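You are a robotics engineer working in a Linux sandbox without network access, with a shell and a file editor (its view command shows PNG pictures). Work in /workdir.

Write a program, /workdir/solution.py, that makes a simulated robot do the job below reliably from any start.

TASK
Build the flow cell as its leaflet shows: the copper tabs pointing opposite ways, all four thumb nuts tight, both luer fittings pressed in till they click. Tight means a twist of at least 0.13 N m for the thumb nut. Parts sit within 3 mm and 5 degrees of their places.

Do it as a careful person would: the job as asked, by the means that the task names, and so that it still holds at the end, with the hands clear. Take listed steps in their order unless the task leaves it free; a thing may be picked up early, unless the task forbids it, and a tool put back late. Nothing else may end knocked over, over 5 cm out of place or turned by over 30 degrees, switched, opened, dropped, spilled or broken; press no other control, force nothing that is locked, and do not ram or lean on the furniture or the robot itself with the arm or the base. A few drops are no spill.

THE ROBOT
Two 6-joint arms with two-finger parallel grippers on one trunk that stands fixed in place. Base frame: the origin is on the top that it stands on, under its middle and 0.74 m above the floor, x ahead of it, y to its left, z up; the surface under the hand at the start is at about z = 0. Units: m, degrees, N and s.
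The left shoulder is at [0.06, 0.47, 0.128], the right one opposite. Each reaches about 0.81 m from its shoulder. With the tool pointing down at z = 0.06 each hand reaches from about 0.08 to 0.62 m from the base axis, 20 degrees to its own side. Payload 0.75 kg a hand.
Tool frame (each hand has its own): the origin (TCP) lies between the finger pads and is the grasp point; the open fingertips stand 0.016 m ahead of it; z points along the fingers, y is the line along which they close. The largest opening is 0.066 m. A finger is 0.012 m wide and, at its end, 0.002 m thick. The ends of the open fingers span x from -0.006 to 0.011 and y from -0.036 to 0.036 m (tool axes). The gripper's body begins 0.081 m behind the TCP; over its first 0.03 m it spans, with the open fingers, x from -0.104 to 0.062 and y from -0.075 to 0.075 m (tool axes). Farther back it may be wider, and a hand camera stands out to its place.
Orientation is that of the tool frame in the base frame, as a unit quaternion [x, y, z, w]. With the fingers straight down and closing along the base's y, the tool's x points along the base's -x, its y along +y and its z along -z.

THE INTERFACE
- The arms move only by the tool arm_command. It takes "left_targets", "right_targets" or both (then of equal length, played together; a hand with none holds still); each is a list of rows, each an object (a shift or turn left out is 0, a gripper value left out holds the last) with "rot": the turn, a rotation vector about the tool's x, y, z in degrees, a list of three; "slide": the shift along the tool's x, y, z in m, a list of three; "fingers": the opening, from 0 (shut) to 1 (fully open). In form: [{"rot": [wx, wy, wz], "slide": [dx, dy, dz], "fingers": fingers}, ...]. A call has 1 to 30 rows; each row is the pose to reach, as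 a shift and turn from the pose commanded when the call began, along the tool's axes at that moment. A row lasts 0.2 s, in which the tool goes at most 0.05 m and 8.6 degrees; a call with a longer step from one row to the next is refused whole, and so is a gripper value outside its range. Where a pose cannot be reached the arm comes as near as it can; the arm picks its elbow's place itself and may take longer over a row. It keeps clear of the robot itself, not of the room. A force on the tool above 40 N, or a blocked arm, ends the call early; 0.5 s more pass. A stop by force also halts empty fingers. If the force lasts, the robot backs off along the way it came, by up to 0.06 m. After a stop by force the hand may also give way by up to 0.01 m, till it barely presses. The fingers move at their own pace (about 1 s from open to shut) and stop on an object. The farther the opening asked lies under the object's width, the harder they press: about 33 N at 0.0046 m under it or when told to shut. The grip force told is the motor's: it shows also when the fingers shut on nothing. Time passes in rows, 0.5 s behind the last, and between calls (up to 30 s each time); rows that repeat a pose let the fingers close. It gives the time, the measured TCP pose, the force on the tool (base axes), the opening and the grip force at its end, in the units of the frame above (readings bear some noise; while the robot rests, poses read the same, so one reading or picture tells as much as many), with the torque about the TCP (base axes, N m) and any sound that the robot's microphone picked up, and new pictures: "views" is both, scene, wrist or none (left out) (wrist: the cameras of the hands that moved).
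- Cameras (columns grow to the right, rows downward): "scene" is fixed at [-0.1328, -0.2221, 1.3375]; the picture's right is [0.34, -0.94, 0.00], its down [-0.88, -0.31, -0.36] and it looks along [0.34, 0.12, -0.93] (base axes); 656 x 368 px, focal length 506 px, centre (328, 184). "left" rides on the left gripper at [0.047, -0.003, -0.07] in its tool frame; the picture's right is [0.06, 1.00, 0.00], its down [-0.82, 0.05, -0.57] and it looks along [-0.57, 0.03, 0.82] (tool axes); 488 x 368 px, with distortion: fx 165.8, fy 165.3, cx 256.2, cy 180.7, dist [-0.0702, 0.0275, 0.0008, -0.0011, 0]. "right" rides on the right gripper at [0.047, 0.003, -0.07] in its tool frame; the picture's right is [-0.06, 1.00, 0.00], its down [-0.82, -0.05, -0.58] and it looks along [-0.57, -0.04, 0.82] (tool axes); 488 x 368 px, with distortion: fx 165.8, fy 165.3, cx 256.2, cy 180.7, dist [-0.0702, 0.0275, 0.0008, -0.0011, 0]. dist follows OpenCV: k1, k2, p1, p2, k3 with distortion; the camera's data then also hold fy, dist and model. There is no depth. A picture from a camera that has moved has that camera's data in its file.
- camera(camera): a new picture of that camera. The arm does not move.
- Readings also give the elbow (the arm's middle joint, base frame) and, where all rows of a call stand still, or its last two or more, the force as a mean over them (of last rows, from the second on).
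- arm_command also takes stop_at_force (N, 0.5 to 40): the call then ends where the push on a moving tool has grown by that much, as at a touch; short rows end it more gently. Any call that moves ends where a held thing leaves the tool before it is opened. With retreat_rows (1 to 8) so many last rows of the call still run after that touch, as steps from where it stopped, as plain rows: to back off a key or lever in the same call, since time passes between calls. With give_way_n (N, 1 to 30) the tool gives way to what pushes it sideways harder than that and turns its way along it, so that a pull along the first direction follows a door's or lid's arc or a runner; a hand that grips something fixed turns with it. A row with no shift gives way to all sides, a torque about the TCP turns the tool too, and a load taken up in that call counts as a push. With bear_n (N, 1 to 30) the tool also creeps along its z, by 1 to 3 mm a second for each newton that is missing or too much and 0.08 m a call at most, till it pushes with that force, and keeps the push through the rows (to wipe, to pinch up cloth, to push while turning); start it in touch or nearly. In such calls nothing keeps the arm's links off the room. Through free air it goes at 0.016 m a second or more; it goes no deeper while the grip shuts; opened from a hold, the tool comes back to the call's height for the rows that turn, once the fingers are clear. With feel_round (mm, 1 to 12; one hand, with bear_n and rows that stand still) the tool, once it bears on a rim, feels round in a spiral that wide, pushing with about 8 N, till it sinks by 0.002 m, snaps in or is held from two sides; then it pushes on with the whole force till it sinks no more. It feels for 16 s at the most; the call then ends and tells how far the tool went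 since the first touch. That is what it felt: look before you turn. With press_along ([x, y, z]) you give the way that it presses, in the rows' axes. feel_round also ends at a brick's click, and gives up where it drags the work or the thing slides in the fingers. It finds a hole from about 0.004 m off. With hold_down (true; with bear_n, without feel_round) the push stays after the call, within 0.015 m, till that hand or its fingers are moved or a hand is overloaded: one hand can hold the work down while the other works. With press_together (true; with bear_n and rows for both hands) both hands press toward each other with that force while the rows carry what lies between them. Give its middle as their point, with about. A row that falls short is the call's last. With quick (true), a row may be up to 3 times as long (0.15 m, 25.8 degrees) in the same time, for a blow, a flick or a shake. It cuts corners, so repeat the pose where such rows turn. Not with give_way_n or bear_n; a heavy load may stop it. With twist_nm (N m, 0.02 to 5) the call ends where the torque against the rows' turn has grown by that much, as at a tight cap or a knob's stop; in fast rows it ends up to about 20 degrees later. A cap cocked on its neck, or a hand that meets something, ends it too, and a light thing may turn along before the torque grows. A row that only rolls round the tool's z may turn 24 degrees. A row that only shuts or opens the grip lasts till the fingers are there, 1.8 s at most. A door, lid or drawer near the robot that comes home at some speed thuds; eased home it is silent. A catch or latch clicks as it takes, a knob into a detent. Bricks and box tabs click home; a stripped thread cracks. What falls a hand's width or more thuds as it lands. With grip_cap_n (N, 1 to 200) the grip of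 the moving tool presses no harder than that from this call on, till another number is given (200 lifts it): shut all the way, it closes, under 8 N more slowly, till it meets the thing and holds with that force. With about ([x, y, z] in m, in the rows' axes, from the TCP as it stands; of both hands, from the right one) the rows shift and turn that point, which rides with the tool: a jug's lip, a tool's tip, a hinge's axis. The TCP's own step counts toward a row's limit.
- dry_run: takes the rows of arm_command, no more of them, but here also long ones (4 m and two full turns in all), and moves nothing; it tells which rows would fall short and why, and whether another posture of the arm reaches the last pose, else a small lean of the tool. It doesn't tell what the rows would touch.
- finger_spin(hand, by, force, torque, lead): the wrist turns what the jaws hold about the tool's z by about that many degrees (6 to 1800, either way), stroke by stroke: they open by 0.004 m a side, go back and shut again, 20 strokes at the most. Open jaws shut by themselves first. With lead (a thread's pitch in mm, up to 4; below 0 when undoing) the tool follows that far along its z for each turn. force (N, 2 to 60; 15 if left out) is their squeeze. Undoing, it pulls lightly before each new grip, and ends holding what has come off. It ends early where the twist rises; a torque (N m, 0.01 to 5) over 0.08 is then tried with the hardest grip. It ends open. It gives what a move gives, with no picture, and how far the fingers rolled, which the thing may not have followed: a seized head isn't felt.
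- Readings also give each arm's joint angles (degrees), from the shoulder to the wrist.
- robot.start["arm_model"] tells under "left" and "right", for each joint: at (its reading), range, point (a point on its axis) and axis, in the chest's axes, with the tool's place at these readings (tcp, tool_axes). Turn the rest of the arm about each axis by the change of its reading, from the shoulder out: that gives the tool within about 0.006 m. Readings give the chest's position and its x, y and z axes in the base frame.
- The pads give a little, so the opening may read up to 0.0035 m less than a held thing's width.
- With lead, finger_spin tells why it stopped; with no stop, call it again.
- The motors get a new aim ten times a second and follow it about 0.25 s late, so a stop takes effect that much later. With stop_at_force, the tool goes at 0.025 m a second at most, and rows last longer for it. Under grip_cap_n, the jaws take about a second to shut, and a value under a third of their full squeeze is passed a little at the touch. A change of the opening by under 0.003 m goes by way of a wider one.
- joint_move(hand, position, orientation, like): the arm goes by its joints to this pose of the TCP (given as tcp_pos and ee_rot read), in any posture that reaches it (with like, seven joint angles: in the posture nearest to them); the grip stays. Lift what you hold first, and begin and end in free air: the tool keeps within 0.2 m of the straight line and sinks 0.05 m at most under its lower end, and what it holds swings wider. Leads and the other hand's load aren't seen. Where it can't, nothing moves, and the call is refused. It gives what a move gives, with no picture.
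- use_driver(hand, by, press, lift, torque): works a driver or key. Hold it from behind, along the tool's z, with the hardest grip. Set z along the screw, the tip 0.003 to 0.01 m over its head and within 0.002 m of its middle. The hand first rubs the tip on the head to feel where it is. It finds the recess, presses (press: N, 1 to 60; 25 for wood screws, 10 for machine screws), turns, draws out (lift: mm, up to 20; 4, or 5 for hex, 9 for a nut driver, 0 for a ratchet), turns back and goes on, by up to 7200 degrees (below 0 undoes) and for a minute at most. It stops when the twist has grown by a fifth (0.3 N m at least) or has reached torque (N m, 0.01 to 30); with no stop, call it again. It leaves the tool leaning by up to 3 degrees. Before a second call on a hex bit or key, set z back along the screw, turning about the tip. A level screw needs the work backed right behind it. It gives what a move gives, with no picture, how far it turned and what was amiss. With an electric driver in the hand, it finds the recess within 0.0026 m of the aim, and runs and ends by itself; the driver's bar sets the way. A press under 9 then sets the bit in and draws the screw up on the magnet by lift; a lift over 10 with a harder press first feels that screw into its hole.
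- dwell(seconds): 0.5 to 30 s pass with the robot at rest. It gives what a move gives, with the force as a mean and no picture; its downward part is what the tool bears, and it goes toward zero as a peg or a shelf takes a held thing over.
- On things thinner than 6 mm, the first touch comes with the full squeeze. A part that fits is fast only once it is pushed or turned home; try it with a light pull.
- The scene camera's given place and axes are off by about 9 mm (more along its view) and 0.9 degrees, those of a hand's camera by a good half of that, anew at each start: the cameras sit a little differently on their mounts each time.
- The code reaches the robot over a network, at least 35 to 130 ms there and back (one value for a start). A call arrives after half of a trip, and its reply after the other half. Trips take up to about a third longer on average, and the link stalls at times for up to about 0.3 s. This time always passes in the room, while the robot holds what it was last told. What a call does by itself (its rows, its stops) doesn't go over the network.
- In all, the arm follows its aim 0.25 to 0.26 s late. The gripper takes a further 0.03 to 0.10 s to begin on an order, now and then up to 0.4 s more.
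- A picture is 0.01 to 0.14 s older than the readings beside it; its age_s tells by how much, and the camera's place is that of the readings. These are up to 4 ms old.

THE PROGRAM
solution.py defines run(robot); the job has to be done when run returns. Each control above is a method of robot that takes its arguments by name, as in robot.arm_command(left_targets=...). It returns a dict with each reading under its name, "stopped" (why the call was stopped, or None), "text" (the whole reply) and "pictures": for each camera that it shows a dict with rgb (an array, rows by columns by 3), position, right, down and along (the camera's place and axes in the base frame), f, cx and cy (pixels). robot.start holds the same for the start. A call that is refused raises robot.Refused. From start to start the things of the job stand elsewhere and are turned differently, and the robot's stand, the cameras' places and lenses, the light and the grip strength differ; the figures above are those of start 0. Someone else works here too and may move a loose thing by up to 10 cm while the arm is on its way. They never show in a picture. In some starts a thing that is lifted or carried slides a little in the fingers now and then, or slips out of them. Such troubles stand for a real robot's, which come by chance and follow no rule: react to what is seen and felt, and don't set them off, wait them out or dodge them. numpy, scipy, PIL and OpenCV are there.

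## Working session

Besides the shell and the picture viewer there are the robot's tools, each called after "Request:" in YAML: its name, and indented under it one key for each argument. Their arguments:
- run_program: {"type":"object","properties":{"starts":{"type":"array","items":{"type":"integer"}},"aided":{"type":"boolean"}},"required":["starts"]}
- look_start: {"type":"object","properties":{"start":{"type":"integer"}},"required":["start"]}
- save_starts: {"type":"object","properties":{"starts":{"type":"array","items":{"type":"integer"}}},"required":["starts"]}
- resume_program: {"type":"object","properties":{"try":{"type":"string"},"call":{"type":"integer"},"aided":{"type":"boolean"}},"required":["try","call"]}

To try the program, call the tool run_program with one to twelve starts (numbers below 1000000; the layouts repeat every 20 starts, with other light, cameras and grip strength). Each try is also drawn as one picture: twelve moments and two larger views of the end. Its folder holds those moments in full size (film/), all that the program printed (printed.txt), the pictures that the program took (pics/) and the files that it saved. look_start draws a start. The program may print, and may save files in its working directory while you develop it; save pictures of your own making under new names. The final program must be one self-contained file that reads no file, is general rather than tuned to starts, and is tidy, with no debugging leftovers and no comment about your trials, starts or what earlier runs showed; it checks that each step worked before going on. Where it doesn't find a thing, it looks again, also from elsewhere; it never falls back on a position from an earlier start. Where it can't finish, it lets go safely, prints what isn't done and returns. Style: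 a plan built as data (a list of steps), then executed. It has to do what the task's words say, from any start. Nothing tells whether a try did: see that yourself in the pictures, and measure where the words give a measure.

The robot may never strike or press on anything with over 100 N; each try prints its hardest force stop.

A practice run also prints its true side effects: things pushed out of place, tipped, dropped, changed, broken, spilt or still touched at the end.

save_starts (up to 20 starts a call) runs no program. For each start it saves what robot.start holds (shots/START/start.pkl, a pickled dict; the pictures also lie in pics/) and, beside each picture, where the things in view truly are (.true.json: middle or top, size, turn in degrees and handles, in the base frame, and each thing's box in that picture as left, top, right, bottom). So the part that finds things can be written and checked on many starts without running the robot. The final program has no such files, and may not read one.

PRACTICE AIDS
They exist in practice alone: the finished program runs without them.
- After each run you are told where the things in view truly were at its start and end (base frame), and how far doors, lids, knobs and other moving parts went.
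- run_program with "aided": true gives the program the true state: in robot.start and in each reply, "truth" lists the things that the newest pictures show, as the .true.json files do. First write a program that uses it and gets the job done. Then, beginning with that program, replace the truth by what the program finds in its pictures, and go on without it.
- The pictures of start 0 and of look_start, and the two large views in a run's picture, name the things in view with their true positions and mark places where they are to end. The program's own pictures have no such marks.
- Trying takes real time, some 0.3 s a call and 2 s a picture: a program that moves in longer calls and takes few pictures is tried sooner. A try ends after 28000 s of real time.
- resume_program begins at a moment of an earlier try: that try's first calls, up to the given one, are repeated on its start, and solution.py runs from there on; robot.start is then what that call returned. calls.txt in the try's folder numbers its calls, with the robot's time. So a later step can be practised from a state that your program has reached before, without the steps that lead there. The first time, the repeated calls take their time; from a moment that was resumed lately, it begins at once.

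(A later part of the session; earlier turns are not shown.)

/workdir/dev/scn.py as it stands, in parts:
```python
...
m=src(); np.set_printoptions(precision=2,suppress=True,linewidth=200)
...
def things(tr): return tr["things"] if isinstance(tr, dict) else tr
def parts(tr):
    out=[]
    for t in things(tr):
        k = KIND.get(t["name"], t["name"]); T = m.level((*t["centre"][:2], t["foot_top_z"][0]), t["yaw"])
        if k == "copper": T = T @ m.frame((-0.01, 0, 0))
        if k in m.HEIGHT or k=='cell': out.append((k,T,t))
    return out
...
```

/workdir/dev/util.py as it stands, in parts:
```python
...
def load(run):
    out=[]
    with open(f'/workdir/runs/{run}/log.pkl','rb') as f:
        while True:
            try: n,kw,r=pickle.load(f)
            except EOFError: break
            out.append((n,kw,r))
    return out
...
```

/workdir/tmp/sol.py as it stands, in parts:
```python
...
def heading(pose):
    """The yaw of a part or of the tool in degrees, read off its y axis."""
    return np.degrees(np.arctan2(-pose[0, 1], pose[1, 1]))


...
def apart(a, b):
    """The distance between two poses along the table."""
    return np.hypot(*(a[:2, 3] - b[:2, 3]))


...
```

```bash
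cd /workdir; cat dev/rec.py dev/build.py dev/e3.py dev/e7.py dev/e8.py dev/e9.py dev/e10.py dev/e11.py dev/fits.py dev/util.py dev/scn.py dev/c3.py; ls; ls runs 2>/dev/null | tail -30
```

```text
# ---- dev only
import pickle, sys, time
np.set_printoptions(precision=1, suppress=True, linewidth=200)
LOG = open("trace.txt", "w")
FITS = open("fits.pkl", "wb")
def log(*a): print(*a, file=LOG, flush=True)
def show(T):
    x = untwist(T); return np.r_[x[:3] * 1000, np.degrees(x[3:])].round(1)
def xyz(T): return np.r_[T[:3, 3] * 1000, heading(T), lean(T)].round(1)
T0, SPENT = time.time(), {}
_fit, _init = View.fit, View.__init__
def _init2(s, picture):
    _init(s, picture); s.tag = picture.get("tag")
def _fit2(s, pose, shape, spread, *a, **k):
    f = _fit(s, pose, shape, spread, *a, **k)
    E = shape(inverse(f.pose)[:3, 3]); E = E[s.shows(apply(f.pose, E[None, :, :3]))[0] & (E[:, 6] > 0)]
    pickle.dump((s.tag, getattr(getattr(shape, "__self__", None), "kind", "other"), pose, f.pose, E.astype("f4"), f.support, f.shown), FITS); FITS.flush()
    return f
View.fit, View.__init__ = _fit2, _init2
class Recorder:
    def __init__(s, robot):
        s.robot, s.start, s.Refused, s.calls = robot, robot.start, robot.Refused, []
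        s.file = open("log.pkl", "wb"); s.n = s.base = s._c = s.clock = 0; s.truth = robot.start.get("truth")
        s.dump("start", {}, robot.start)
    def dump(s, name, kw, r):
        for c, p in (r.get("pictures") or {}).items(): p["tag"] = (s.n, c)
        r = dict(r)
        if r.get("pictures"):
            r["pictures"] = {c: {**p, "rgb": cv2.imencode(".png", np.asarray(p["rgb"]))[1].tobytes()} for c, p in r["pictures"].items()}
        pickle.dump((name, kw, r), s.file); s.file.flush()
    def __getattr__(s, name):
        def f(**kw):
            t = time.time(); r = getattr(s.robot, name)(**kw); e = SPENT.setdefault(name, [0, 0]); e[0] += 1; e[1] += time.time() - t; s.n += 1; s.dump(name, kw, r); s.clock = r.get("clock", getattr(s, "_c", 0)); s._c = s.clock
            if r.get("truth"): s.truth = r["truth"]
            extra = [l for l in r["text"].split("\n") if l and not l.startswith(("left_", "right_", "chest", "clock", "pictures", "left joints", "right joints", "truth", "stops so far"))]
            if name == "camera": log("   #", s.n, "camera", kw["camera"])
            elif r.get("stopped") or extra: log("   #", s.n, name, "|".join(extra)[:600])
            return r
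        return f
KIND = {"copper collector": "copper", "graphite electrode": "graphite", "flow frame": "frame", "membrane plate": "membrane", "carbon felt block": "felt", "thumb nut": "nut", "cell base": "cell", "luer fitting": "luer"}
def things(tr): return tr["things"] if isinstance(tr, dict) else tr
def truth_parts(tr):
    out = []
    for t in things(tr):
        k = KIND.get(t["name"], t["name"]); T = level((*t["centre"][:2], t["foot_top_z"][0]), t["yaw"])
        if k == "copper": T = T @ frame((-0.01, 0, 0))
        out.append(Cell(k, T) if k == "cell" else Part(k, T))
    return out
def near_truth(robot, T, kind=None, r=0.07):
    for t in things(robot.truth or []):
        if np.hypot(*(np.array(t["centre"][:2]) - T[:2, 3])) < r and (kind is None or KIND.get(t["name"], t["name"]) in (kind, "cell")): log("      truth", t["name"], t["centre"], t["yaw"], t["tilt"], t["foot_top_z"])
def save(b):
    ids = {id(b.cell): "cell"}
    plain = lambda p: (p.kind, p.pose)
    state = dict(arms=[{k: v for k, v in a.__dict__.items() if k not in ("robot", "chain", "reply", "load", "view", "sightings")} | {"chain": a.chain.__dict__, "load": a.load and plain(a.load), "sight": a.sightings.get(b.cell)} for a in b.arms],
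                 cell=(b.cell.pose, [plain(p) for p in b.cell.fitted]), loose=[plain(p) for p in b.loose], extra={k: v for k, v in b.__dict__.items() if k not in ("robot", "arms", "cell", "loose")})
    pickle.dump(state, open(f"state{b.robot.n + b.robot.base}.pkl", "wb")); log("SAVED", b.robot.n + b.robot.base, "clock", b.robot.clock, "real", round(time.time() - T0), {k: (v[0], round(v[1])) for k, v in SPENT.items()})
def restore(robot, run, call):
    state = pickle.load(open(f"/workdir/runs/{run}/state{call}.pkl", "rb")); robot.base = call
    b = Builder.__new__(Builder); b.robot, b.arms = robot, []; b.__dict__.update(state["extra"])
    b.cell = Cell("cell", state["cell"][0], [Part(*p) for p in state["cell"][1]]); b.loose = [Part(*p) for p in state["loose"]]
    for d in state["arms"]:
        a = Arm.__new__(Arm); a.__dict__.update(d); a.robot = robot; a.chain = Chain.__new__(Chain); a.chain.__dict__.update(d["chain"]); a.load = d["load"] and Part(*d["load"])
        a.push = 0; a.view, a.sightings = None, {b.cell: d["sight"]} if d["sight"] else {}; b.arms.append(a)
    return b
import sys,glob
code=''.join(open(f).read() for f in sorted(glob.glob('/workdir/src/*.py')))
if sys.argv[1:]==['final']:
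    code=''.join(l for l in code.splitlines(True) if not l.rstrip().endswith('#dev'))
else:
    code+=''.join(open('/workdir/dev/'+n).read() for n in ['rec.py']+sys.argv[1:])
open('/workdir/solution.py','w').write(code); compile(code,'solution.py','exec'); print(len(code.splitlines()),'lines')

def run(robot):
    robot = Recorder(robot)
    b = Builder(robot); b.get_ready()
    robot.camera(camera="scene")
    parts = truth_parts(robot.truth); b.cell = [p for p in parts if p.kind == "cell"][0]; b.loose = [p for p in parts if p.kind != "cell"]
    for kind in ("copper", "graphite", "gasket", "frame", "membrane", "frame", "felt", "gasket", "graphite", "copper", "end plate"):
        for attempt in range(3):
            try:
                (b.inlay if kind == "felt" else b.stack)(kind)
                save(b); break
            except Trouble as t:
                log("TROUBLE", t); print("TROUBLE", t); save(b)
                if not isinstance(t, Dropped): return
                for a in b.arms: b.park(a)
                robot.camera(camera="scene"); near_truth(robot, b.cell.pose, kind, 1)
                b.loose = [p for p in truth_parts(robot.truth) if apart(p.pose, b.cell.pose) > 0.03]

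def run(robot):
    robot = Recorder(robot)
    b = restore(robot, RUN, CALL)
    for kind in KINDS:
        try:
            (b.inlay if kind == "felt" else b.stack)(kind); save(b)
        except Trouble as t:
            log("TROUBLE", t); print("TROUBLE", t); save(b); return
RUN, CALL, KINDS = "015_start1", 180, ("gasket", "graphite", "copper", "end plate")

def run(robot):
    robot = Recorder(robot)
    b = self = restore(robot, "016_start1", 276); cell = b.cell; arm = b.arms[1]
    part = [p for p in b.loose if p.kind == "nut"][0]
    place = (*RODS[0], cell.top())
    cost, arm, grip, seat = self.choose(part, place, range(0, 360, 30))
    log("STEP", arm.side, cost, lean(grip), xyz(seat))
    self.take_turn(arm); self.pick(arm, part, grip); self.come_over(arm, seat)
    watch = lambda: arm.behold(arm.look(), cell)
    mouth = at_height(seat, ROD_TOP)
    self.align(arm, cell, raised(mouth, 5 * MM), watch, 0.7 * MM); near_truth(robot, cell.pose, "nut"); save(b)
    idle = arm.push
    goal = cell.pose @ mouth @ inverse(arm.hold)
    arm.run_up(raised(goal, 1 * MM), 7 * MM); self.measure(arm, cell, mouth, watch); near_truth(robot, cell.pose, "nut")
    arm.sink(goal[2, 3] - 0.012, idle + 5); self.measure(arm, cell, mouth, watch); near_truth(robot, cell.pose, "nut"); save(b)
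    arm.load = None
    for k in range(2):
        r = arm.call("finger_spin", hand=arm.side, by=720, lead=0.8, force=15, torque=0.16); log(r["text"])
        watch(); log("tool", show(inverse(cell.pose @ mouth) @ arm.pose)); near_truth(robot, cell.pose, "nut")
    save(b)

def run(robot):
    robot = Recorder(robot)
    b = self = restore(robot, "017_start1", 295); cell = b.cell; arm = b.arms[1]
    mouth = level((*RODS[0], ROD_TOP)); arm.load = None
    arm.take(robot.start)
    watch = lambda: arm.behold(arm.look(), cell)
    def roll(by, step=24, **kw):
        n = int(np.ceil(abs(by) / step)); a = arm.aim; j0 = arm.joints[5]
        done = arm.send([a @ level((0, 0, 0), by * (i + 1) / n) for i in range(n)], **kw)
        r = arm.reply
        log("roll", by, "went", round(np.degrees(arm.joints[5] - j0), 1), "j", round(np.degrees(arm.joints[5])), "lag", round(show(inverse(arm.read) @ arm.aim)[5], 1), "T", np.array(r["right_torque"]) * 100, "F", r["right_wrist_force"], "w", r["right_grip_width"], r["right_grip_force"], "t", r["clock"], r["stopped"])
        return done
    def rep():
        watch(); log("tool", (inverse(cell.pose @ mouth) @ arm.pose)[:3, 3] * 1000); near_truth(robot, cell.pose, "nut")
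    arm.fingers(0.028); arm.send([raised(arm.aim, 0.003)] * 2); rep()
    sense = np.sign(arm.chain.axes[5] @ arm.chain.tool[:3, 2]); log("sense", sense, np.degrees(arm.chain.limits[5]))
    roll(sense * (-sense * 135 - np.degrees(arm.joints[5]))); rep()
    for k in range(11):
        arm.fingers(0, grip_cap_n=15)
        for part in range(3):
            if not roll(90, 23, twist_nm=0.2): break
        else:
            arm.fingers(0.028); rep(); arm.aim0 = arm.aim
            roll(-270); arm.send([raised(arm.aim, -0.0006)]); continue
        rep(); save(b); break
    for k in range(10):
        roll(4, 2); 
    rep(); save(b)

def run(robot):
    robot = Recorder(robot)
    b = self = restore(robot, "017_start1", 295); cell = b.cell; arm = b.arms[1]; robot.base = 356
    mouth = level((*RODS[0], ROD_TOP)); arm.load = None
    arm.take(robot.start); arm.aim = arm.aim_for(arm.joints, 0)
    watch = lambda: arm.behold(arm.look(), cell)
    def roll(by, step=24, **kw):
        n = int(np.ceil(abs(by) / step)); a = arm.aim; j0 = arm.joints[5]
        done = arm.send([a @ level((0, 0, 0), by * (i + 1) / n) for i in range(n)], **kw)
        r = arm.reply
        log("roll", by, "went", round(np.degrees(arm.joints[5] - j0), 1), "j", round(np.degrees(arm.joints[5])), "lag", round(show(inverse(arm.read) @ arm.aim)[5], 1), "T", round(-np.dot(r["right_torque"], arm.read[:3, 2]) * 100), "F", r["right_wrist_force"], "w", r["right_grip_width"], r["right_grip_force"], "xy", arm.read[:2, 3] * 1000, r["stopped"])
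        return done
    def rep():
        robot.camera(camera="right")
        log("     ", [(t["name"][:4], t["centre"], t["yaw"]) for t in things(robot.truth) if t["name"] in ("cell base", "thumb nut") and t["centre"][2] > 0.03])
    arm.fingers(0, grip_cap_n=200); rep()
    for k in range(3): roll(36, 12)
    rep()
    for k in range(20):
        roll(6, 2)
        if k % 2: rep()
    save(b)

def run(robot):
    robot = Recorder(robot)
    b = self = restore(robot, "016_start1", 276); cell = b.cell; arm = b.arms[1]
    part = Part("luer", level((0.484, -0.066, 0))); b.loose.append(part)
    place = (*PORTS[0], cell.top())
    cost, arm, grip, seat = self.choose(part, place, (0, 180))
    log("STEP", arm.side, cost, lean(grip), xyz(seat))
    self.take_turn(arm)
    self.pick(arm, part, grip); self.come_over(arm, seat)
    window = Part("end plate", cell.pose @ cell.plates()[-1].pose)
    arm.expect(spread_of((1, 1, 0.5), (0.3, 0.3, 1)))
    watch = lambda: self.watch_plate(arm, window)
    mouth = inverse(cell.plates()[-1].pose) @ seat
    arm.glide(window.pose @ raised(mouth, 0.015) @ inverse(arm.hold)); watch(); save(b)
    self.insert(arm, window, mouth, watch, 5 * MM, 2.5 * MM, 12); near_truth(robot, cell.pose, "luer"); save(b)
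    for k in range(8):
        arm.send([raised(arm.aim, -0.001), raised(arm.aim, -0.002), raised(arm.aim, -0.002)])
        self.measure(arm, window, mouth, watch); near_truth(robot, cell.pose, "luer")
        if arm.push > 28: break
    save(b)
# usage: fits.py run first last [kind] [cols] [size]  -> tmp/a.png : overlays of the fits made on these calls' pictures
from util import *
m=src()
run=sys.argv[1]; want=set()
for a in sys.argv[2].split(','):
    a=a.split('-'); want|=set(range(int(a[0]),int(a[-1])+1))
kind=sys.argv[3] if len(sys.argv)>3 and sys.argv[3]!='-' else None
cols=int(sys.argv[4]) if len(sys.argv)>4 else 3; S=int(sys.argv[5]) if len(sys.argv)>5 else 560
L=load(run); F={}
with open(f'/workdir/runs/{run}/fits.pkl','rb') as f:
    while True:
        try: e=pickle.load(f)
        except EOFError: break
        if e[0] and e[0][0] in want and (kind is None or e[1]==kind): 
            d=F.setdefault(e[0],{})
            if e[1] not in d or e[5]>d[e[1]][5]: d[e[1]]=e
ims=[]
for n in sorted(want):
    if n>=len(L) or not L[n][2].get('pictures'): continue
    for c,p in dec(L[n][2])['pictures'].items():
        v=m.View(p); es=[e for e in F.get((n,c),{}).values() if len(e[4])]
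        if kind and not es: continue
        box=None if kind else (0,0,v.rgb.shape[1],v.rgb.shape[0])
        ims.append(label(draw(v,[(e[3],e[4]) for e in es],S=S,box=box,gamma=.8),f'{n} '+' '.join(f'{e[1]} {e[5]:.2f}/{e[6]:.0f}' for e in es)))
sheet(ims,cols=cols)
import pickle,cv2,numpy as np,os,sys
def load(run):
    out=[]
    with open(f'/workdir/runs/{run}/log.pkl','rb') as f:
        while True:
            try: n,kw,r=pickle.load(f)
            except EOFError: break
            out.append((n,kw,r))
    return out
def dec(r):
    if r.get('pictures'):
        r=dict(r); r['pictures']={c:{**p,'rgb':cv2.imdecode(np.frombuffer(p['rgb'],'u1'),1) if isinstance(p['rgb'],bytes) else p['rgb']} for c,p in r['pictures'].items()}
    return r
def src(*names):
    import glob,types
    m=types.ModuleType('sol'); sys.modules['sol']=m
    code=''.join(open(f).read() for f in sorted(glob.glob('/workdir/src/*.py')))+''.join(open('/workdir/dev/'+n).read() for n in names)
    open('/workdir/tmp/sol.py','w').write(code); exec(compile(code,'/workdir/tmp/sol.py','exec'),m.__dict__); return m
def draw(v,items,S=500,pad=12,gamma=1,box=None):
    U=[v.pixels(E[:,:3]@T[:3,:3].T+T[:3,3]) for T,E in items]
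    if box is None:
        A=np.vstack(U); x0,y0=np.maximum(A.min(0)-pad,0).astype(int); x1,y1=(A.max(0)+pad).astype(int)
    else: x0,y0,x1,y1=box
    c=v.rgb[y0:y1,x0:x1]
    if c.size==0: c=v.rgb; x0=y0=0
    c=((c/255.)**gamma*255).astype('u1'); S=S/max(c.shape[:2])
    im=cv2.resize(c,None,fx=S,fy=S,interpolation=cv2.INTER_CUBIC)
    for k,uv in enumerate(U):
        for u in np.clip(uv,-999,999): cv2.circle(im,tuple(np.round(((u-(x0,y0)+.5)*S-.5)*16).astype(int).tolist()),12,[(0,255,0),(0,0,255),(255,0,255),(0,255,255)][k%4],-1,cv2.LINE_AA,4)
    return im
def label(im,t): im=np.ascontiguousarray(im); cv2.putText(im,t,(3,13),0,.45,(255,255,0),1,cv2.LINE_AA); return im
def sheet(ims,out='/workdir/tmp/a.png',cols=3):
    h=max(i.shape[0] for i in ims);w=max(i.shape[1] for i in ims); M=np.zeros((h*((len(ims)+cols-1)//cols),w*min(cols,len(ims)),3),'u1')
    for k,i in enumerate(ims): M[(k//cols)*h:(k//cols)*h+i.shape[0],(k%cols)*w:(k%cols)*w+i.shape[1]]=i
    cv2.imwrite(out,M[...,::-1])
def fits(run):
    F=[]; f=open(f'/workdir/runs/{run}/fits.pkl','rb')
    while True:
        try: F.append(pickle.load(f))
        except EOFError: return F
from util import *
import json
from scipy.optimize import least_squares
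m=src(); np.set_printoptions(precision=2,suppress=True,linewidth=200)
KIND = {"copper collector": "copper", "graphite electrode": "graphite", "flow frame": "frame", "membrane plate": "membrane", "carbon felt block": "felt", "thumb nut": "nut", "cell base": "cell", "luer fitting": "luer"}
def things(tr): return tr["things"] if isinstance(tr, dict) else tr
def parts(tr):
    out=[]
    for t in things(tr):
        k = KIND.get(t["name"], t["name"]); T = m.level((*t["centre"][:2], t["foot_top_z"][0]), t["yaw"])
        if k == "copper": T = T @ m.frame((-0.01, 0, 0))
        if k in m.HEIGHT or k=='cell': out.append((k,T,t))
    return out
def shot(n,cam='scene'):
    s=pickle.load(open(f'/workdir/shots/{n}/start.pkl','rb')); tr=json.load(open(f'/workdir/shots/{n}/pics/000_{cam}.true.json'))
    return s,m.View(s['pictures'][cam]),parts(tr)
def true_pose(v,P):
    P=[p for p in P if p[0] not in('cell',) and 'box' in p[2]]
    X=np.array([p[2]['centre'] for p in P]); U=np.array([[(p[2]['box'][0]+p[2]['box'][2])/2,(p[2]['box'][1]+p[2]['box'][3])/2] for p in P])
    f=lambda x:np.r_[(v.pixels(m.apply(m.inverse(v.pose@m.twist(x)),X))-U).ravel(),x[:3]/.03,x[3:]/.05]
    return v.pose@m.twist(least_squares(f,np.zeros(6),loss='cauchy',f_scale=.7).x)
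from scn import *
import time
from multiprocessing import Pool
cv2.setNumThreads(1)
def one(n):
    s,v,P=shot(n); v.pose=v.pose; T=true_pose(v,P); out={}
    for k in list(m.HEIGHT)+['cell']:
        part=m.Cell(k,None) if k=='cell' else m.Part(k,None); z=0 if k in m.ROUND or k=='cell' else .015
        t=time.time(); yaws=(0,) if k in m.ROUND else range(0,360 if k=='copper' else 180,5)
        F=v.match(part,m.level((.31,-.15,z)),(.33,.62),yaws,.0015 if k in m.ROUND else .0025,8)
        tr=[(m.apply(v.pose@m.inverse(T),p[1][:3,3]),m.heading(p[1])) for p in P if p[0]==k]
        out[k]=[(round(float(sc),2),any(np.hypot(*(x-Tp[:3,3])[:2])<.012 and (k in m.ROUND or abs(m.wrap(y-m.heading(Tp),360 if k=='copper' else 180))<9) for x,y in tr),Tp[:2,3].round(2)) for sc,Tp in F],len(tr),time.time()-t
    return out
if __name__=='__main__':
    R=Pool(2).map(one,range(20))
    for k in R[0]:
        print(k,'time',round(R[0][k][2],1),'of',sum(r[k][1] for r in R))
        if k=='luer':
            print([[f[0] for f in r[k][0][:3]] for r in R]); continue
        print('  true ',sorted(f[0] for r in R for f in r[k][0] if f[1]))
        print('  false',[(f[0],n,*f[2].tolist()) for f,n in sorted(((f,n) for n,r in enumerate(R) for f in r[k][0] if not f[1]),key=lambda a:-a[0][0])[:6]])
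dev
pics
runs
shots
solution.py
src
start0
tmp
002_start1
003_start0
004_start0
005_start1
005_start2
005_start5
005_start8
006_start6
007_start3
007_start6
008_start0
009_start0
010_start0
010_start1
011_start1
011_start2
012_start1
013_start1
014_start1
015_start1
016_start1
017_start1
018_start1
019_start1
020_start1
021_start1
```

View /workdir/start0/pics/000_scene.png

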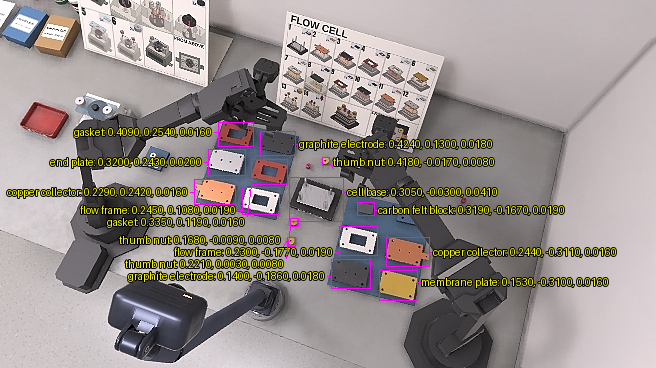

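```bash
cd /workdir/dev; cat > l1.py <<'E'
from scn import *
import glob
def layout(n):
    out=[]
    for cam in ('scene','left','right'):
        tr=json.load(open(f'/workdir/shots/{n}/pics/000_{cam}.true.json'))
        for k,T,t in parts(tr):
            if not any(k==o[0] and m.apart(T,o[1])<.005 for o in out): out.append((k,T,t))
    return out
if __name__=='__main__':
  for n in range(20):
    L=layout(n); c=[p for p in L if p[0]=='cell'][0]
    print(n,'cell',(c[1][:2,3]*1e3).round(),round(m.heading(c[1])),'nuts',[tuple((p[1][:2,3]*1e3).round().astype(int).tolist()) for p in L if p[0]=='nut'],'luers',[tuple((p[1][:2,3]*1e3).round().astype(int).tolist()) for p in L if p[0]=='luer'],len([p for p in L if p[0] in m.PLATES]))
  tr=json.load(open(f'/workdir/shots/0/pics/000_scene.true.json')); print(type(tr), set(t['name'] for t in things(tr))); print(things(tr)[0])
E
python3 l1.py; cat ../runs/021_start1/printed.txt | tail -5; ls ../runs/021_start1 ../runs/021_start1/film
```

```text
0 cell [305. -30.] -90 nuts [(418, -17), (168, -9), (409, -242), (221, 3)] luers [] 10
1 cell [ 239. -125.] -89 nuts [(395, -177), (465, -164), (319, -175), (365, -112)] luers [] 10
2 cell [297. -40.] -94 nuts [(175, -10), (424, -52), (144, 110), (430, 2)] luers [] 10
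3 cell [282. -35.] -17 nuts [(161, -73), (421, -56), (497, -16), (464, -107)] luers [] 10
4 cell [302. -77.] -86 nuts [(406, -66), (207, -40), (414, -16), (189, -184)] luers [] 10
5 cell [279. -25.] -17 nuts [(142, -108), (461, -32), (419, -178), (482, 248)] luers [] 10
6 cell [361. -33.] -66 nuts [(569, 257), (144, -28), (231, -20), (132, 40)] luers [] 10
7 cell [ 134. -111.] -73 nuts [(402, -109), (513, -419), (348, -170), (377, -68)] luers [] 10
8 cell [264. -28.] -80 nuts [(459, -16), (124, 134), (360, -62), (430, -76)] luers [] 10
9 cell [308. -46.] -176 nuts [(184, -81), (430, -26), (68, -97), (499, -59)] luers [] 10
10 cell [336. -24.] -95 nuts [(154, 68), (225, -76), (121, -83), (535, 252)] luers [] 10
11 cell [265. -16.] -11 nuts [(479, -42), (177, -126), (72, -141), (534, 244)] luers [] 10
12 cell [ 304. -139.] -95 nuts [(153, -202), (417, -181), (396, -81), (212, -93)] luers [] 10
13 cell [306. -28.] -86 nuts [(390, -30), (547, -321), (140, -110), (162, -36)] luers [] 10
14 cell [ 138. -239.] 14 nuts [(399, 125), (551, -572), (389, -268), (312, -249)] luers [] 10
15 cell [ 346. -131.] 140 nuts [(470, -140), (541, -406), (323, -28), (470, -39)] luers [] 10
16 cell [303. -40.] -85 nuts [(143, -24), (122, -224), (211, -88), (431, -44)] luers [] 10
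17 cell [ 200. -224.] -159 nuts [(363, -281), (533, -499), (455, -254), (325, -183)] luers [] 10
18 cell [273. -21.] -93 nuts [(132, -49), (476, -2), (415, -48), (183, -80)] luers [] 10
19 cell [289. -34.] -82 nuts [(423, 13), (165, 28), (382, 3), (394, -79)] luers [] 10
<class 'dict'> {'membrane plate', 'end plate', 'graphite electrode', 'flow frame', 'gasket', 'thumb nut', 'cell base', 'copper collector', 'carbon felt block'}
{'name': 'cell base', 'centre': [0.305, -0.03, 0.041], 'size': [0.124, 0.092, 0.082], 'yaw': -90.0, 'tilt': 0, 'foot_top_z': [0.0, 0.082], 'box': [289, 177, 343, 221]}
../runs/021_start1:
calls.txt
film
film.png
fits.pkl
log.pkl
pics
printed.txt
solution.py
state289.pkl
state294.pkl
state310.pkl
trace.txt

../runs/021_start1/film:
00_454s.png
01_454s.png
02_454s.png
03_480s.png
04_480s.png
05_480s.png
06_480s.png
07_480s.png
08_480s.png
09_502s.png
10_502s.png
11_502s.png
```

```bash
cd /workdir; grep SAVED runs/011_start1/trace.txt runs/011_start2/trace.txt | tail -4; grep -h "^roll\|cell" runs/020_start1/trace.txt | head -50; grep -n "heard\|snap" runs/021_start1/trace.txt; sed -n 1,60p runs/011_start2/trace.txt | cut -c1-170; cat dev/c4.py
```

```text
runs/011_start2/trace.txt:SAVED 178 clock 249.3 real 260 {'arm_command': (126, 200), 'camera': (52, 47)}
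runs/011_start2/trace.txt:SAVED 219 clock 302.8 real 319 {'arm_command': (154, 246), 'camera': (65, 58)}
runs/011_start2/trace.txt:SAVED 245 clock 340.9 real 350 {'arm_command': (173, 270), 'camera': (72, 63)}
runs/011_start2/trace.txt:SAVED 349 clock 487.0 real 513 {'arm_command': (253, 410), 'camera': (96, 82)}
52:   # 23 arm_command heard: snap
   # 3 camera left
mount [ 52.   -6.1 -70.7 -28.1 -26.3  83.4]
   # 6 camera right
mount [ 55.1   7.1 -74.3 -26.8 -28.2  89.9]
   # 7 camera scene
STEP copper right 0.12 tilt 0 call 7
   # 9 camera right
   learn copper 0.99 180 innov [ 0.4  0.7  0.   0.6 -2.8 -0.6] offs [-0.3 -0.1 -0.   2.5 -1.1 -0.6] sd [0.1 0.1 0.4]
      -> [ 252.9 -308.4   15.3  -91.3    0.1]
   # 11 camera right
   learn copper 0.99 180 innov [-0.5 -0.2  0.2  0.1 -0.3  0.1] offs [-0.3 -0.1 -0.1  3.  -1.3 -0.7] sd [0.1 0.1 0.2]
      -> [ 252.6 -306.4   15.3  -91.5    0.1]
   settle 0 [ 0.5  0.8 -1.6] 0.1
   at grip [-1.3 -0.3 -1.3 -0.3 -0.1 -0.2]
   width 0.0573 32.9
   # 15 camera right
   load 0.96 166 [-0.2 -0.1 -0.3 -0.2  0.  -0.4]
   # 17 camera right
   load 0.91 166 [ 0.1 -0.  -0.2  0.1  0.2  0.1]
   learn cell 0.72 190 innov [-0.7 -2.7 -2.5 -0.3 -0.   1.4] offs [-0.4 -0.5  0.1  2.9 -1.2 -0.5] sd [0.2 0.3 0.6]
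      -> [297.  -39.7  -0.2 -92.9   0.1]
   # 19 camera right
   load 0.94 166 [-0.1  0.1  0.  -0.1 -0.2 -0.1]
   learn cell 1.0 25 innov [-2.   4.7  2.7  0.5  0.2 -0.5] offs [-0.1 -0.3  0.4  2.9 -1.4  0.1] sd [0.1 0.2 0.7]
      -> [298.2 -37.4  -0.2 -93.6   0.2]
   settle 0 [ 0.3 -1.5  0.5] 0.1
   settle 1 [0.8 1.7 0.4] 0.1
   settle 2 [ 2.  -0.3 -1. ] -0.1
   settle 3 [ 0.8 -0.1 -1.1] -0.1
   settle 4 [ 0.5 -0.6 -1.2] -0.1
   # 25 camera right
   load 0.91 166 [-0.2 -0.2  0.1 -0.3  0.2  0. ]
   learn cell 0.99 31 innov [-0.1 -0.1  0.3  0.   0.1 -0.1] offs [-0.2 -0.3  0.5  2.8 -1.4 -0.1] sd [0.1 0.2 0.5]
      -> [298.2 -38.   -0.2 -93.6   0.2]
   miss [ 0.4  2.  -1.2 -0.1  0.   0.2]
   settle 0 [-0.1  0.7  1. ] 0.1
   # 27 camera right
   load 0.91 166 [-0.  -0.1 -0.   0.1 -0.  -0. ]
   learn cell 0.92 37 innov [ 0.2  0.2  0.1  0.   0.  -0. ] offs [-0.1 -0.3  0.5  2.8 -1.4 -0.1] sd [0.1 0.2 0.4]
      -> [298.3 -38.1  -0.2 -93.6   0.2]
   miss [-0.5  1.4  0.9  0.1 -0.1  0.1]
   settle 0 [ 0.9 -0.5 -1.4] -0.1
   settle 1 [-1.4 -0.7 -1.1] 0.1
   settle 2 [ 1.  -0.6  1. ] -0.0
   settle 3 [-0.5 -1.4  0.8] -0.1
   settle 4 [0.3 0.5 1.2] 0.1
   # 33 camera right
   load 0.88 166 [ 0.  -0.   0.  -0.1  0.1  0. ]
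   learn cell 0.97 37 innov [-0.   0.   0.2  0.   0.1 -0. ] offs [-0.1 -0.3  0.5  2.8 -1.3 -0.2] sd [0.1 0.2 0.4]
      -> [298.2 -38.4  -0.2 -93.5   0.2]
   miss [-0.4  1.7  1.1 -0.1 -0.   0.1]
   settle 0 [-0.3 -0.3  0.4] 0.1
   # 35 camera right
   load 0.91 166 [-0.  -0.  -0.   0.1 -0.1 -0. ]
   learn cell 0.98 31 innov [-0.1 -0.   0.1  0.   0.  -0. ] offs [-0.1 -0.3  0.5  2.8 -1.3 -0.2] sd [0.1 0.1 0.4]
      -> [298.2 -38.5  -0.2 -93.5   0.2]
   miss [ 0.5  1.4  0.5  0.1 -0.1  0.2]
   # 37 camera right
   load 0.88 166 [ 0.  -0.   0.   0.1 -0.8  0.1]
   learn cell 0.97 31 innov [ 0.2 -0.1 -0.  -0.  -0.  -0. ] offs [-0.1 -0.3  0.5  2.8 -1.3 -0.2] sd [0.1 0.1 0.4]
from scn import *
ims=[]
for n in map(int,sys.argv[1:]):
    s,v,P=shot(n); G=m.level((.35,-.15,0),-90); g=.003
    px,cl=v.from_above(G,0.016,(240,135),g); im=v.lookup(v.rgb,px)[::-1].copy()
    uv=lambda p:(int(round(240+m.apply(m.inverse(G),p)[0]/g)),int(round(135-m.apply(m.inverse(G),p)[1]/g)))
    for k,c in(('nut',(255,0,0)),('luer',(0,0,255))):
        for sc,T in v.match(m.Part(k,None),m.level((.31,-.15,0)),(.36,.62),(0,),.0015,8):
            if sc>.55: cv2.circle(im,uv(T[:3,3]),7,c,1); cv2.putText(im,'%d'%(sc*100),np.add(uv(T[:3,3]),(7,0)).tolist(),0,.33,c,1)
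    for x in(0,.5,.6): cv2.line(im,uv([x,.5,0]),uv([x,.45,0]),(0,255,0)); cv2.line(im,uv([x,-.8,0]),uv([x,-.75,0]),(0,255,0))
    ims.append(label(im,str(n)))
sheet(ims,cols=4)
```

```bash
cd /workdir; cat runs/020_start1/trace.txt | cut -c1-200 | head -50; echo; grep "^roll" runs/019_start1/trace.txt | cut -c1-200 | tail -32; tail -40 runs/021_start1/trace.txt | cut -c1-160
```

```text
STEP right 0.4833123956464402 160.0 [ 13.   0.  70. 150.   0.]
   # 3 camera right
   NOT SEEN luer 0.1 53
      truth luer fitting [0.484, -0.066, 0.015] 59.0 0 [0.0, 0.03]
   # 5 camera right
   learn luer 0.88 51 innov [-3.2 -0.2 -0.9  0.1 -0.1  0. ] offs [ 0.3  0.1  0.2 -1.   0.5 -0.1] sd [0.4 0.3 0.9]
      -> [480.8 -66.4  -0.1   0.    0.1]
   # 7 camera right
   learn luer 0.91 49 innov [-0.4  0.2 -0.3  0.1  0.1  0.1] offs [ 0.3  0.1  0.2 -1.   0.5  0.1] sd [0.4 0.4 0.7]
      -> [480.7 -66.4  -0.1   0.    0.1]
   # 9 camera right
   learn luer 0.85 49 innov [-0.3 -0.2 -0.2  0.1 -0.1  0. ] offs [ 0.3  0.1  0.1 -1.   0.6  0.1] sd [0.4 0.2 0.4]
      -> [480.6 -66.6  -0.1   0.    0.2]
   # 11 camera right
   NOT SEEN luer 0.1 52

roll 36 went 35.3 j -100 lag 1.2 T 8 F [0.3, 2.8, 0.6] w 0.0195 29.1 xy [ 258.6 -158.3] None
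roll 36 went 36.0 j -64 lag 1.3 T 10 F [1.0, 1.5, -1.5] w 0.0195 28.9 xy [ 258.5 -158.3] None
roll 36 went 36.0 j -27 lag 1.1 T 16 F [1.1, 2.3, 0.3] w 0.0193 28.9 xy [ 258.5 -158.4] None
roll 6 went 6.0 j -21 lag 1.2 T 18 F [-1.5, -0.6, 0.3] w 0.0193 29.0 xy [ 258.5 -158.4] None
roll 6 went 5.9 j -16 lag 1.2 T 12 F [0.9, 0.8, -0.4] w 0.0193 28.9 xy [ 258.5 -158.4] None
roll 6 went 5.8 j -10 lag 1.4 T 18 F [0.8, 1.3, 0.0] w 0.0193 29.1 xy [ 258.5 -158.4] None
roll 6 went 6.4 j -3 lag 1.1 T 20 F [-1.2, 0.2, -0.7] w 0.0193 29.0 xy [ 258.5 -158.4] None
roll 6 went 5.5 j 2 lag 1.5 T 16 F [-1.1, -0.7, -0.1] w 0.0193 29.3 xy [ 258.4 -158.4] None
roll 6 went 5.9 j 8 lag 1.6 T 19 F [-1.1, -0.9, 0.3] w 0.0193 29.0 xy [ 258.4 -158.4] None
roll 6 went 6.0 j 14 lag 1.5 T 19 F [-0.3, 1.8, 0.4] w 0.0193 29.2 xy [ 258.4 -158.4] None
roll 6 went 6.2 j 20 lag 1.4 T 22 F [1.9, 1.4, 0.8] w 0.0193 28.7 xy [ 258.4 -158.4] None
roll 6 went 5.8 j 26 lag 1.5 T 22 F [-0.9, -0.6, -0.1] w 0.0193 28.7 xy [ 258.4 -158.4] None
roll 6 went 5.9 j 32 lag 1.6 T 23 F [1.6, 4.5, 5.0] w 0.0193 29.1 xy [ 258.3 -158.4] None
roll 6 went 6.2 j 38 lag 1.4 T 27 F [-1.0, -0.3, 0.4] w 0.0193 29.5 xy [ 258.3 -158.4] None
roll 6 went 5.8 j 44 lag 1.5 T 31 F [0.7, 2.4, 1.7] w 0.0193 29.1 xy [ 258.2 -158.4] None
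roll 6 went 6.0 j 50 lag 1.6 T 29 F [0.7, 2.5, 0.0] w 0.0193 29.2 xy [ 258.1 -158.4] None
roll 6 went 6.2 j 56 lag 1.6 T 28 F [-0.9, -0.4, 0.2] w 0.0193 28.6 xy [ 258.1 -158.3] None
roll 6 went 6.2 j 62 lag 1.4 T 31 F [1.2, 2.2, 1.0] w 0.0193 29.2 xy [ 258.1 -158.3] None
roll 6 went 5.5 j 68 lag 1.8 T 29 F [-0.1, 1.9, -0.7] w 0.0193 28.9 xy [ 258.  -158.2] None
roll 6 went 6.1 j 74 lag 1.7 T 33 F [-1.7, 0.0, 1.0] w 0.0195 29.2 xy [ 257.6 -158. ] None
roll 6 went 6.4 j 80 lag 1.5 T 30 F [-0.4, 2.7, 2.8] w 0.0198 29.3 xy [ 257.  -157.7] None
roll 6 went 6.7 j 87 lag 0.9 T 3 F [-1.8, 0.8, 0.0] w 0.0198 28.9 xy [ 256.3 -157.1] None
roll 6 went 5.4 j 92 lag 1.6 T 26 F [-1.2, 2.0, 0.6] w 0.0195 28.7 xy [ 255.7 -156.4] None
      -> [ 237.1 -125.8   60.2  -88.4    0.2]
   miss [ 0.7  0.3 -8.4  0.1 -0.2 -0.2] [-1.8, -1.4, 7.8]
      truth cell base [0.239, -0.125, 0.041] -89.0 0 [0.0, 0.082]
      truth luer fitting [0.24, -0.138, 0.076] 121.0 1 [0.061, 0.091]
   # 26 camera right
   load 0.9 20 [ 0.  -0.   0.  -0.   0.1  0. ]
   learn end plate 0.99 53 innov [-0.  -0.  -0.1 -0.  -0.   0. ] offs [ 0.3 -0.   0.2 -1.   0.6 -0. ] sd [0.1 0.1 0.1]
      -> [ 237.1 -125.8   60.2  -88.4    0.2]
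   miss [ 0.7  0.3 -8.4  0.1 -0.1 -0.2] [-2.5, -2.6, 12.5]
      truth cell base [0.239, -0.125, 0.041] -89.0 0 [0.0, 0.082]
      truth luer fitting [0.24, -0.138, 0.076] 121.0 1 [0.061, 0.091]
   # 28 camera right
   load 0.88 20 [-0. -0.  0. -0.  0. -0.]
   learn end plate 1.0 53 innov [-0.2  0.  -0.   0.   0.   0. ] offs [ 0.3 -0.1  0.2 -1.   0.6 -0. ] sd [0.1 0.1 0.1]
      -> [ 237.1 -125.8   60.2  -88.4    0.2]
   miss [ 0.9  0.3 -8.5  0.1 -0.5 -0. ] [-2.9, -2.8, 14.6]
      truth cell base [0.239, -0.125, 0.041] -89.0 0 [0.0, 0.082]
      truth luer fitting [0.24, -0.138, 0.076] 122.0 1 [0.061, 0.091]
   # 30 camera right
   load 0.95 20 [-0. -0. -0. -0.  0. -0.]
   learn end plate 1.0 52 innov [-0.3 -0.   0.1  0.   0.   0. ] offs [ 0.3 -0.1  0.3 -1.   0.5 -0. ] sd [0.1 0.1 0.1]
      -> [ 237.1 -125.8   60.2  -88.4    0.2]
   miss [ 1.1  0.4 -8.6  0.1 -0.7 -0.1] [-3.7, -5.2, 18.0]
      truth cell base [0.239, -0.125, 0.041] -89.0 0 [0.0, 0.082]
      truth luer fitting [0.24, -0.137, 0.076] 123.0 1 [0.061, 0.091]
   # 32 camera right
   load 0.93 20 [ 0.1  0.1  0.2 -0.1  0.1 -0. ]
   learn end plate 1.0 51 innov [-0.2 -0.  -0.  -0.   0.  -0. ] offs [ 0.2 -0.1  0.3 -1.   0.5 -0. ] sd [0.1 0.1 0.1]
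      -> [ 237.1 -125.8   60.2  -88.5    0.2]
   miss [ 1.4  0.5 -8.8  0.1 -0.8 -0.3] [-3.9, -6.0, 19.9]
      truth cell base [0.239, -0.125, 0.041] -89.0 0 [0.0, 0.082]
      truth luer fitting [0.24, -0.137, 0.076] 123.0 1 [0.061, 0.091]
   # 34 camera right
   load 0.82 20 [ 0.2  0.1  0.4 -0.1  0.2  0. ]
   learn end plate 0.99 51 innov [-0.2 -0.1  0.  -0.   0.   0. ] offs [ 0.2 -0.1  0.3 -1.   0.5 -0. ] sd [0.1 0.1 0.1]
      -> [ 237.1 -125.8   60.2  -88.5    0.2]
   miss [ 2.1  0.9 -9.6  0.1 -0.7 -0.3] [-4.7, -8.2, 20.4]
      truth cell base [0.239, -0.125, 0.041] -89.0 0 [0.0, 0.082]
      truth luer fitting [0.24, -0.137, 0.076] 123.0 0 [0.061, 0.091]
SAVED 310 clock 501.3 real 83 {'arm_command': (20, 64), 'camera': (14, 16)}
```

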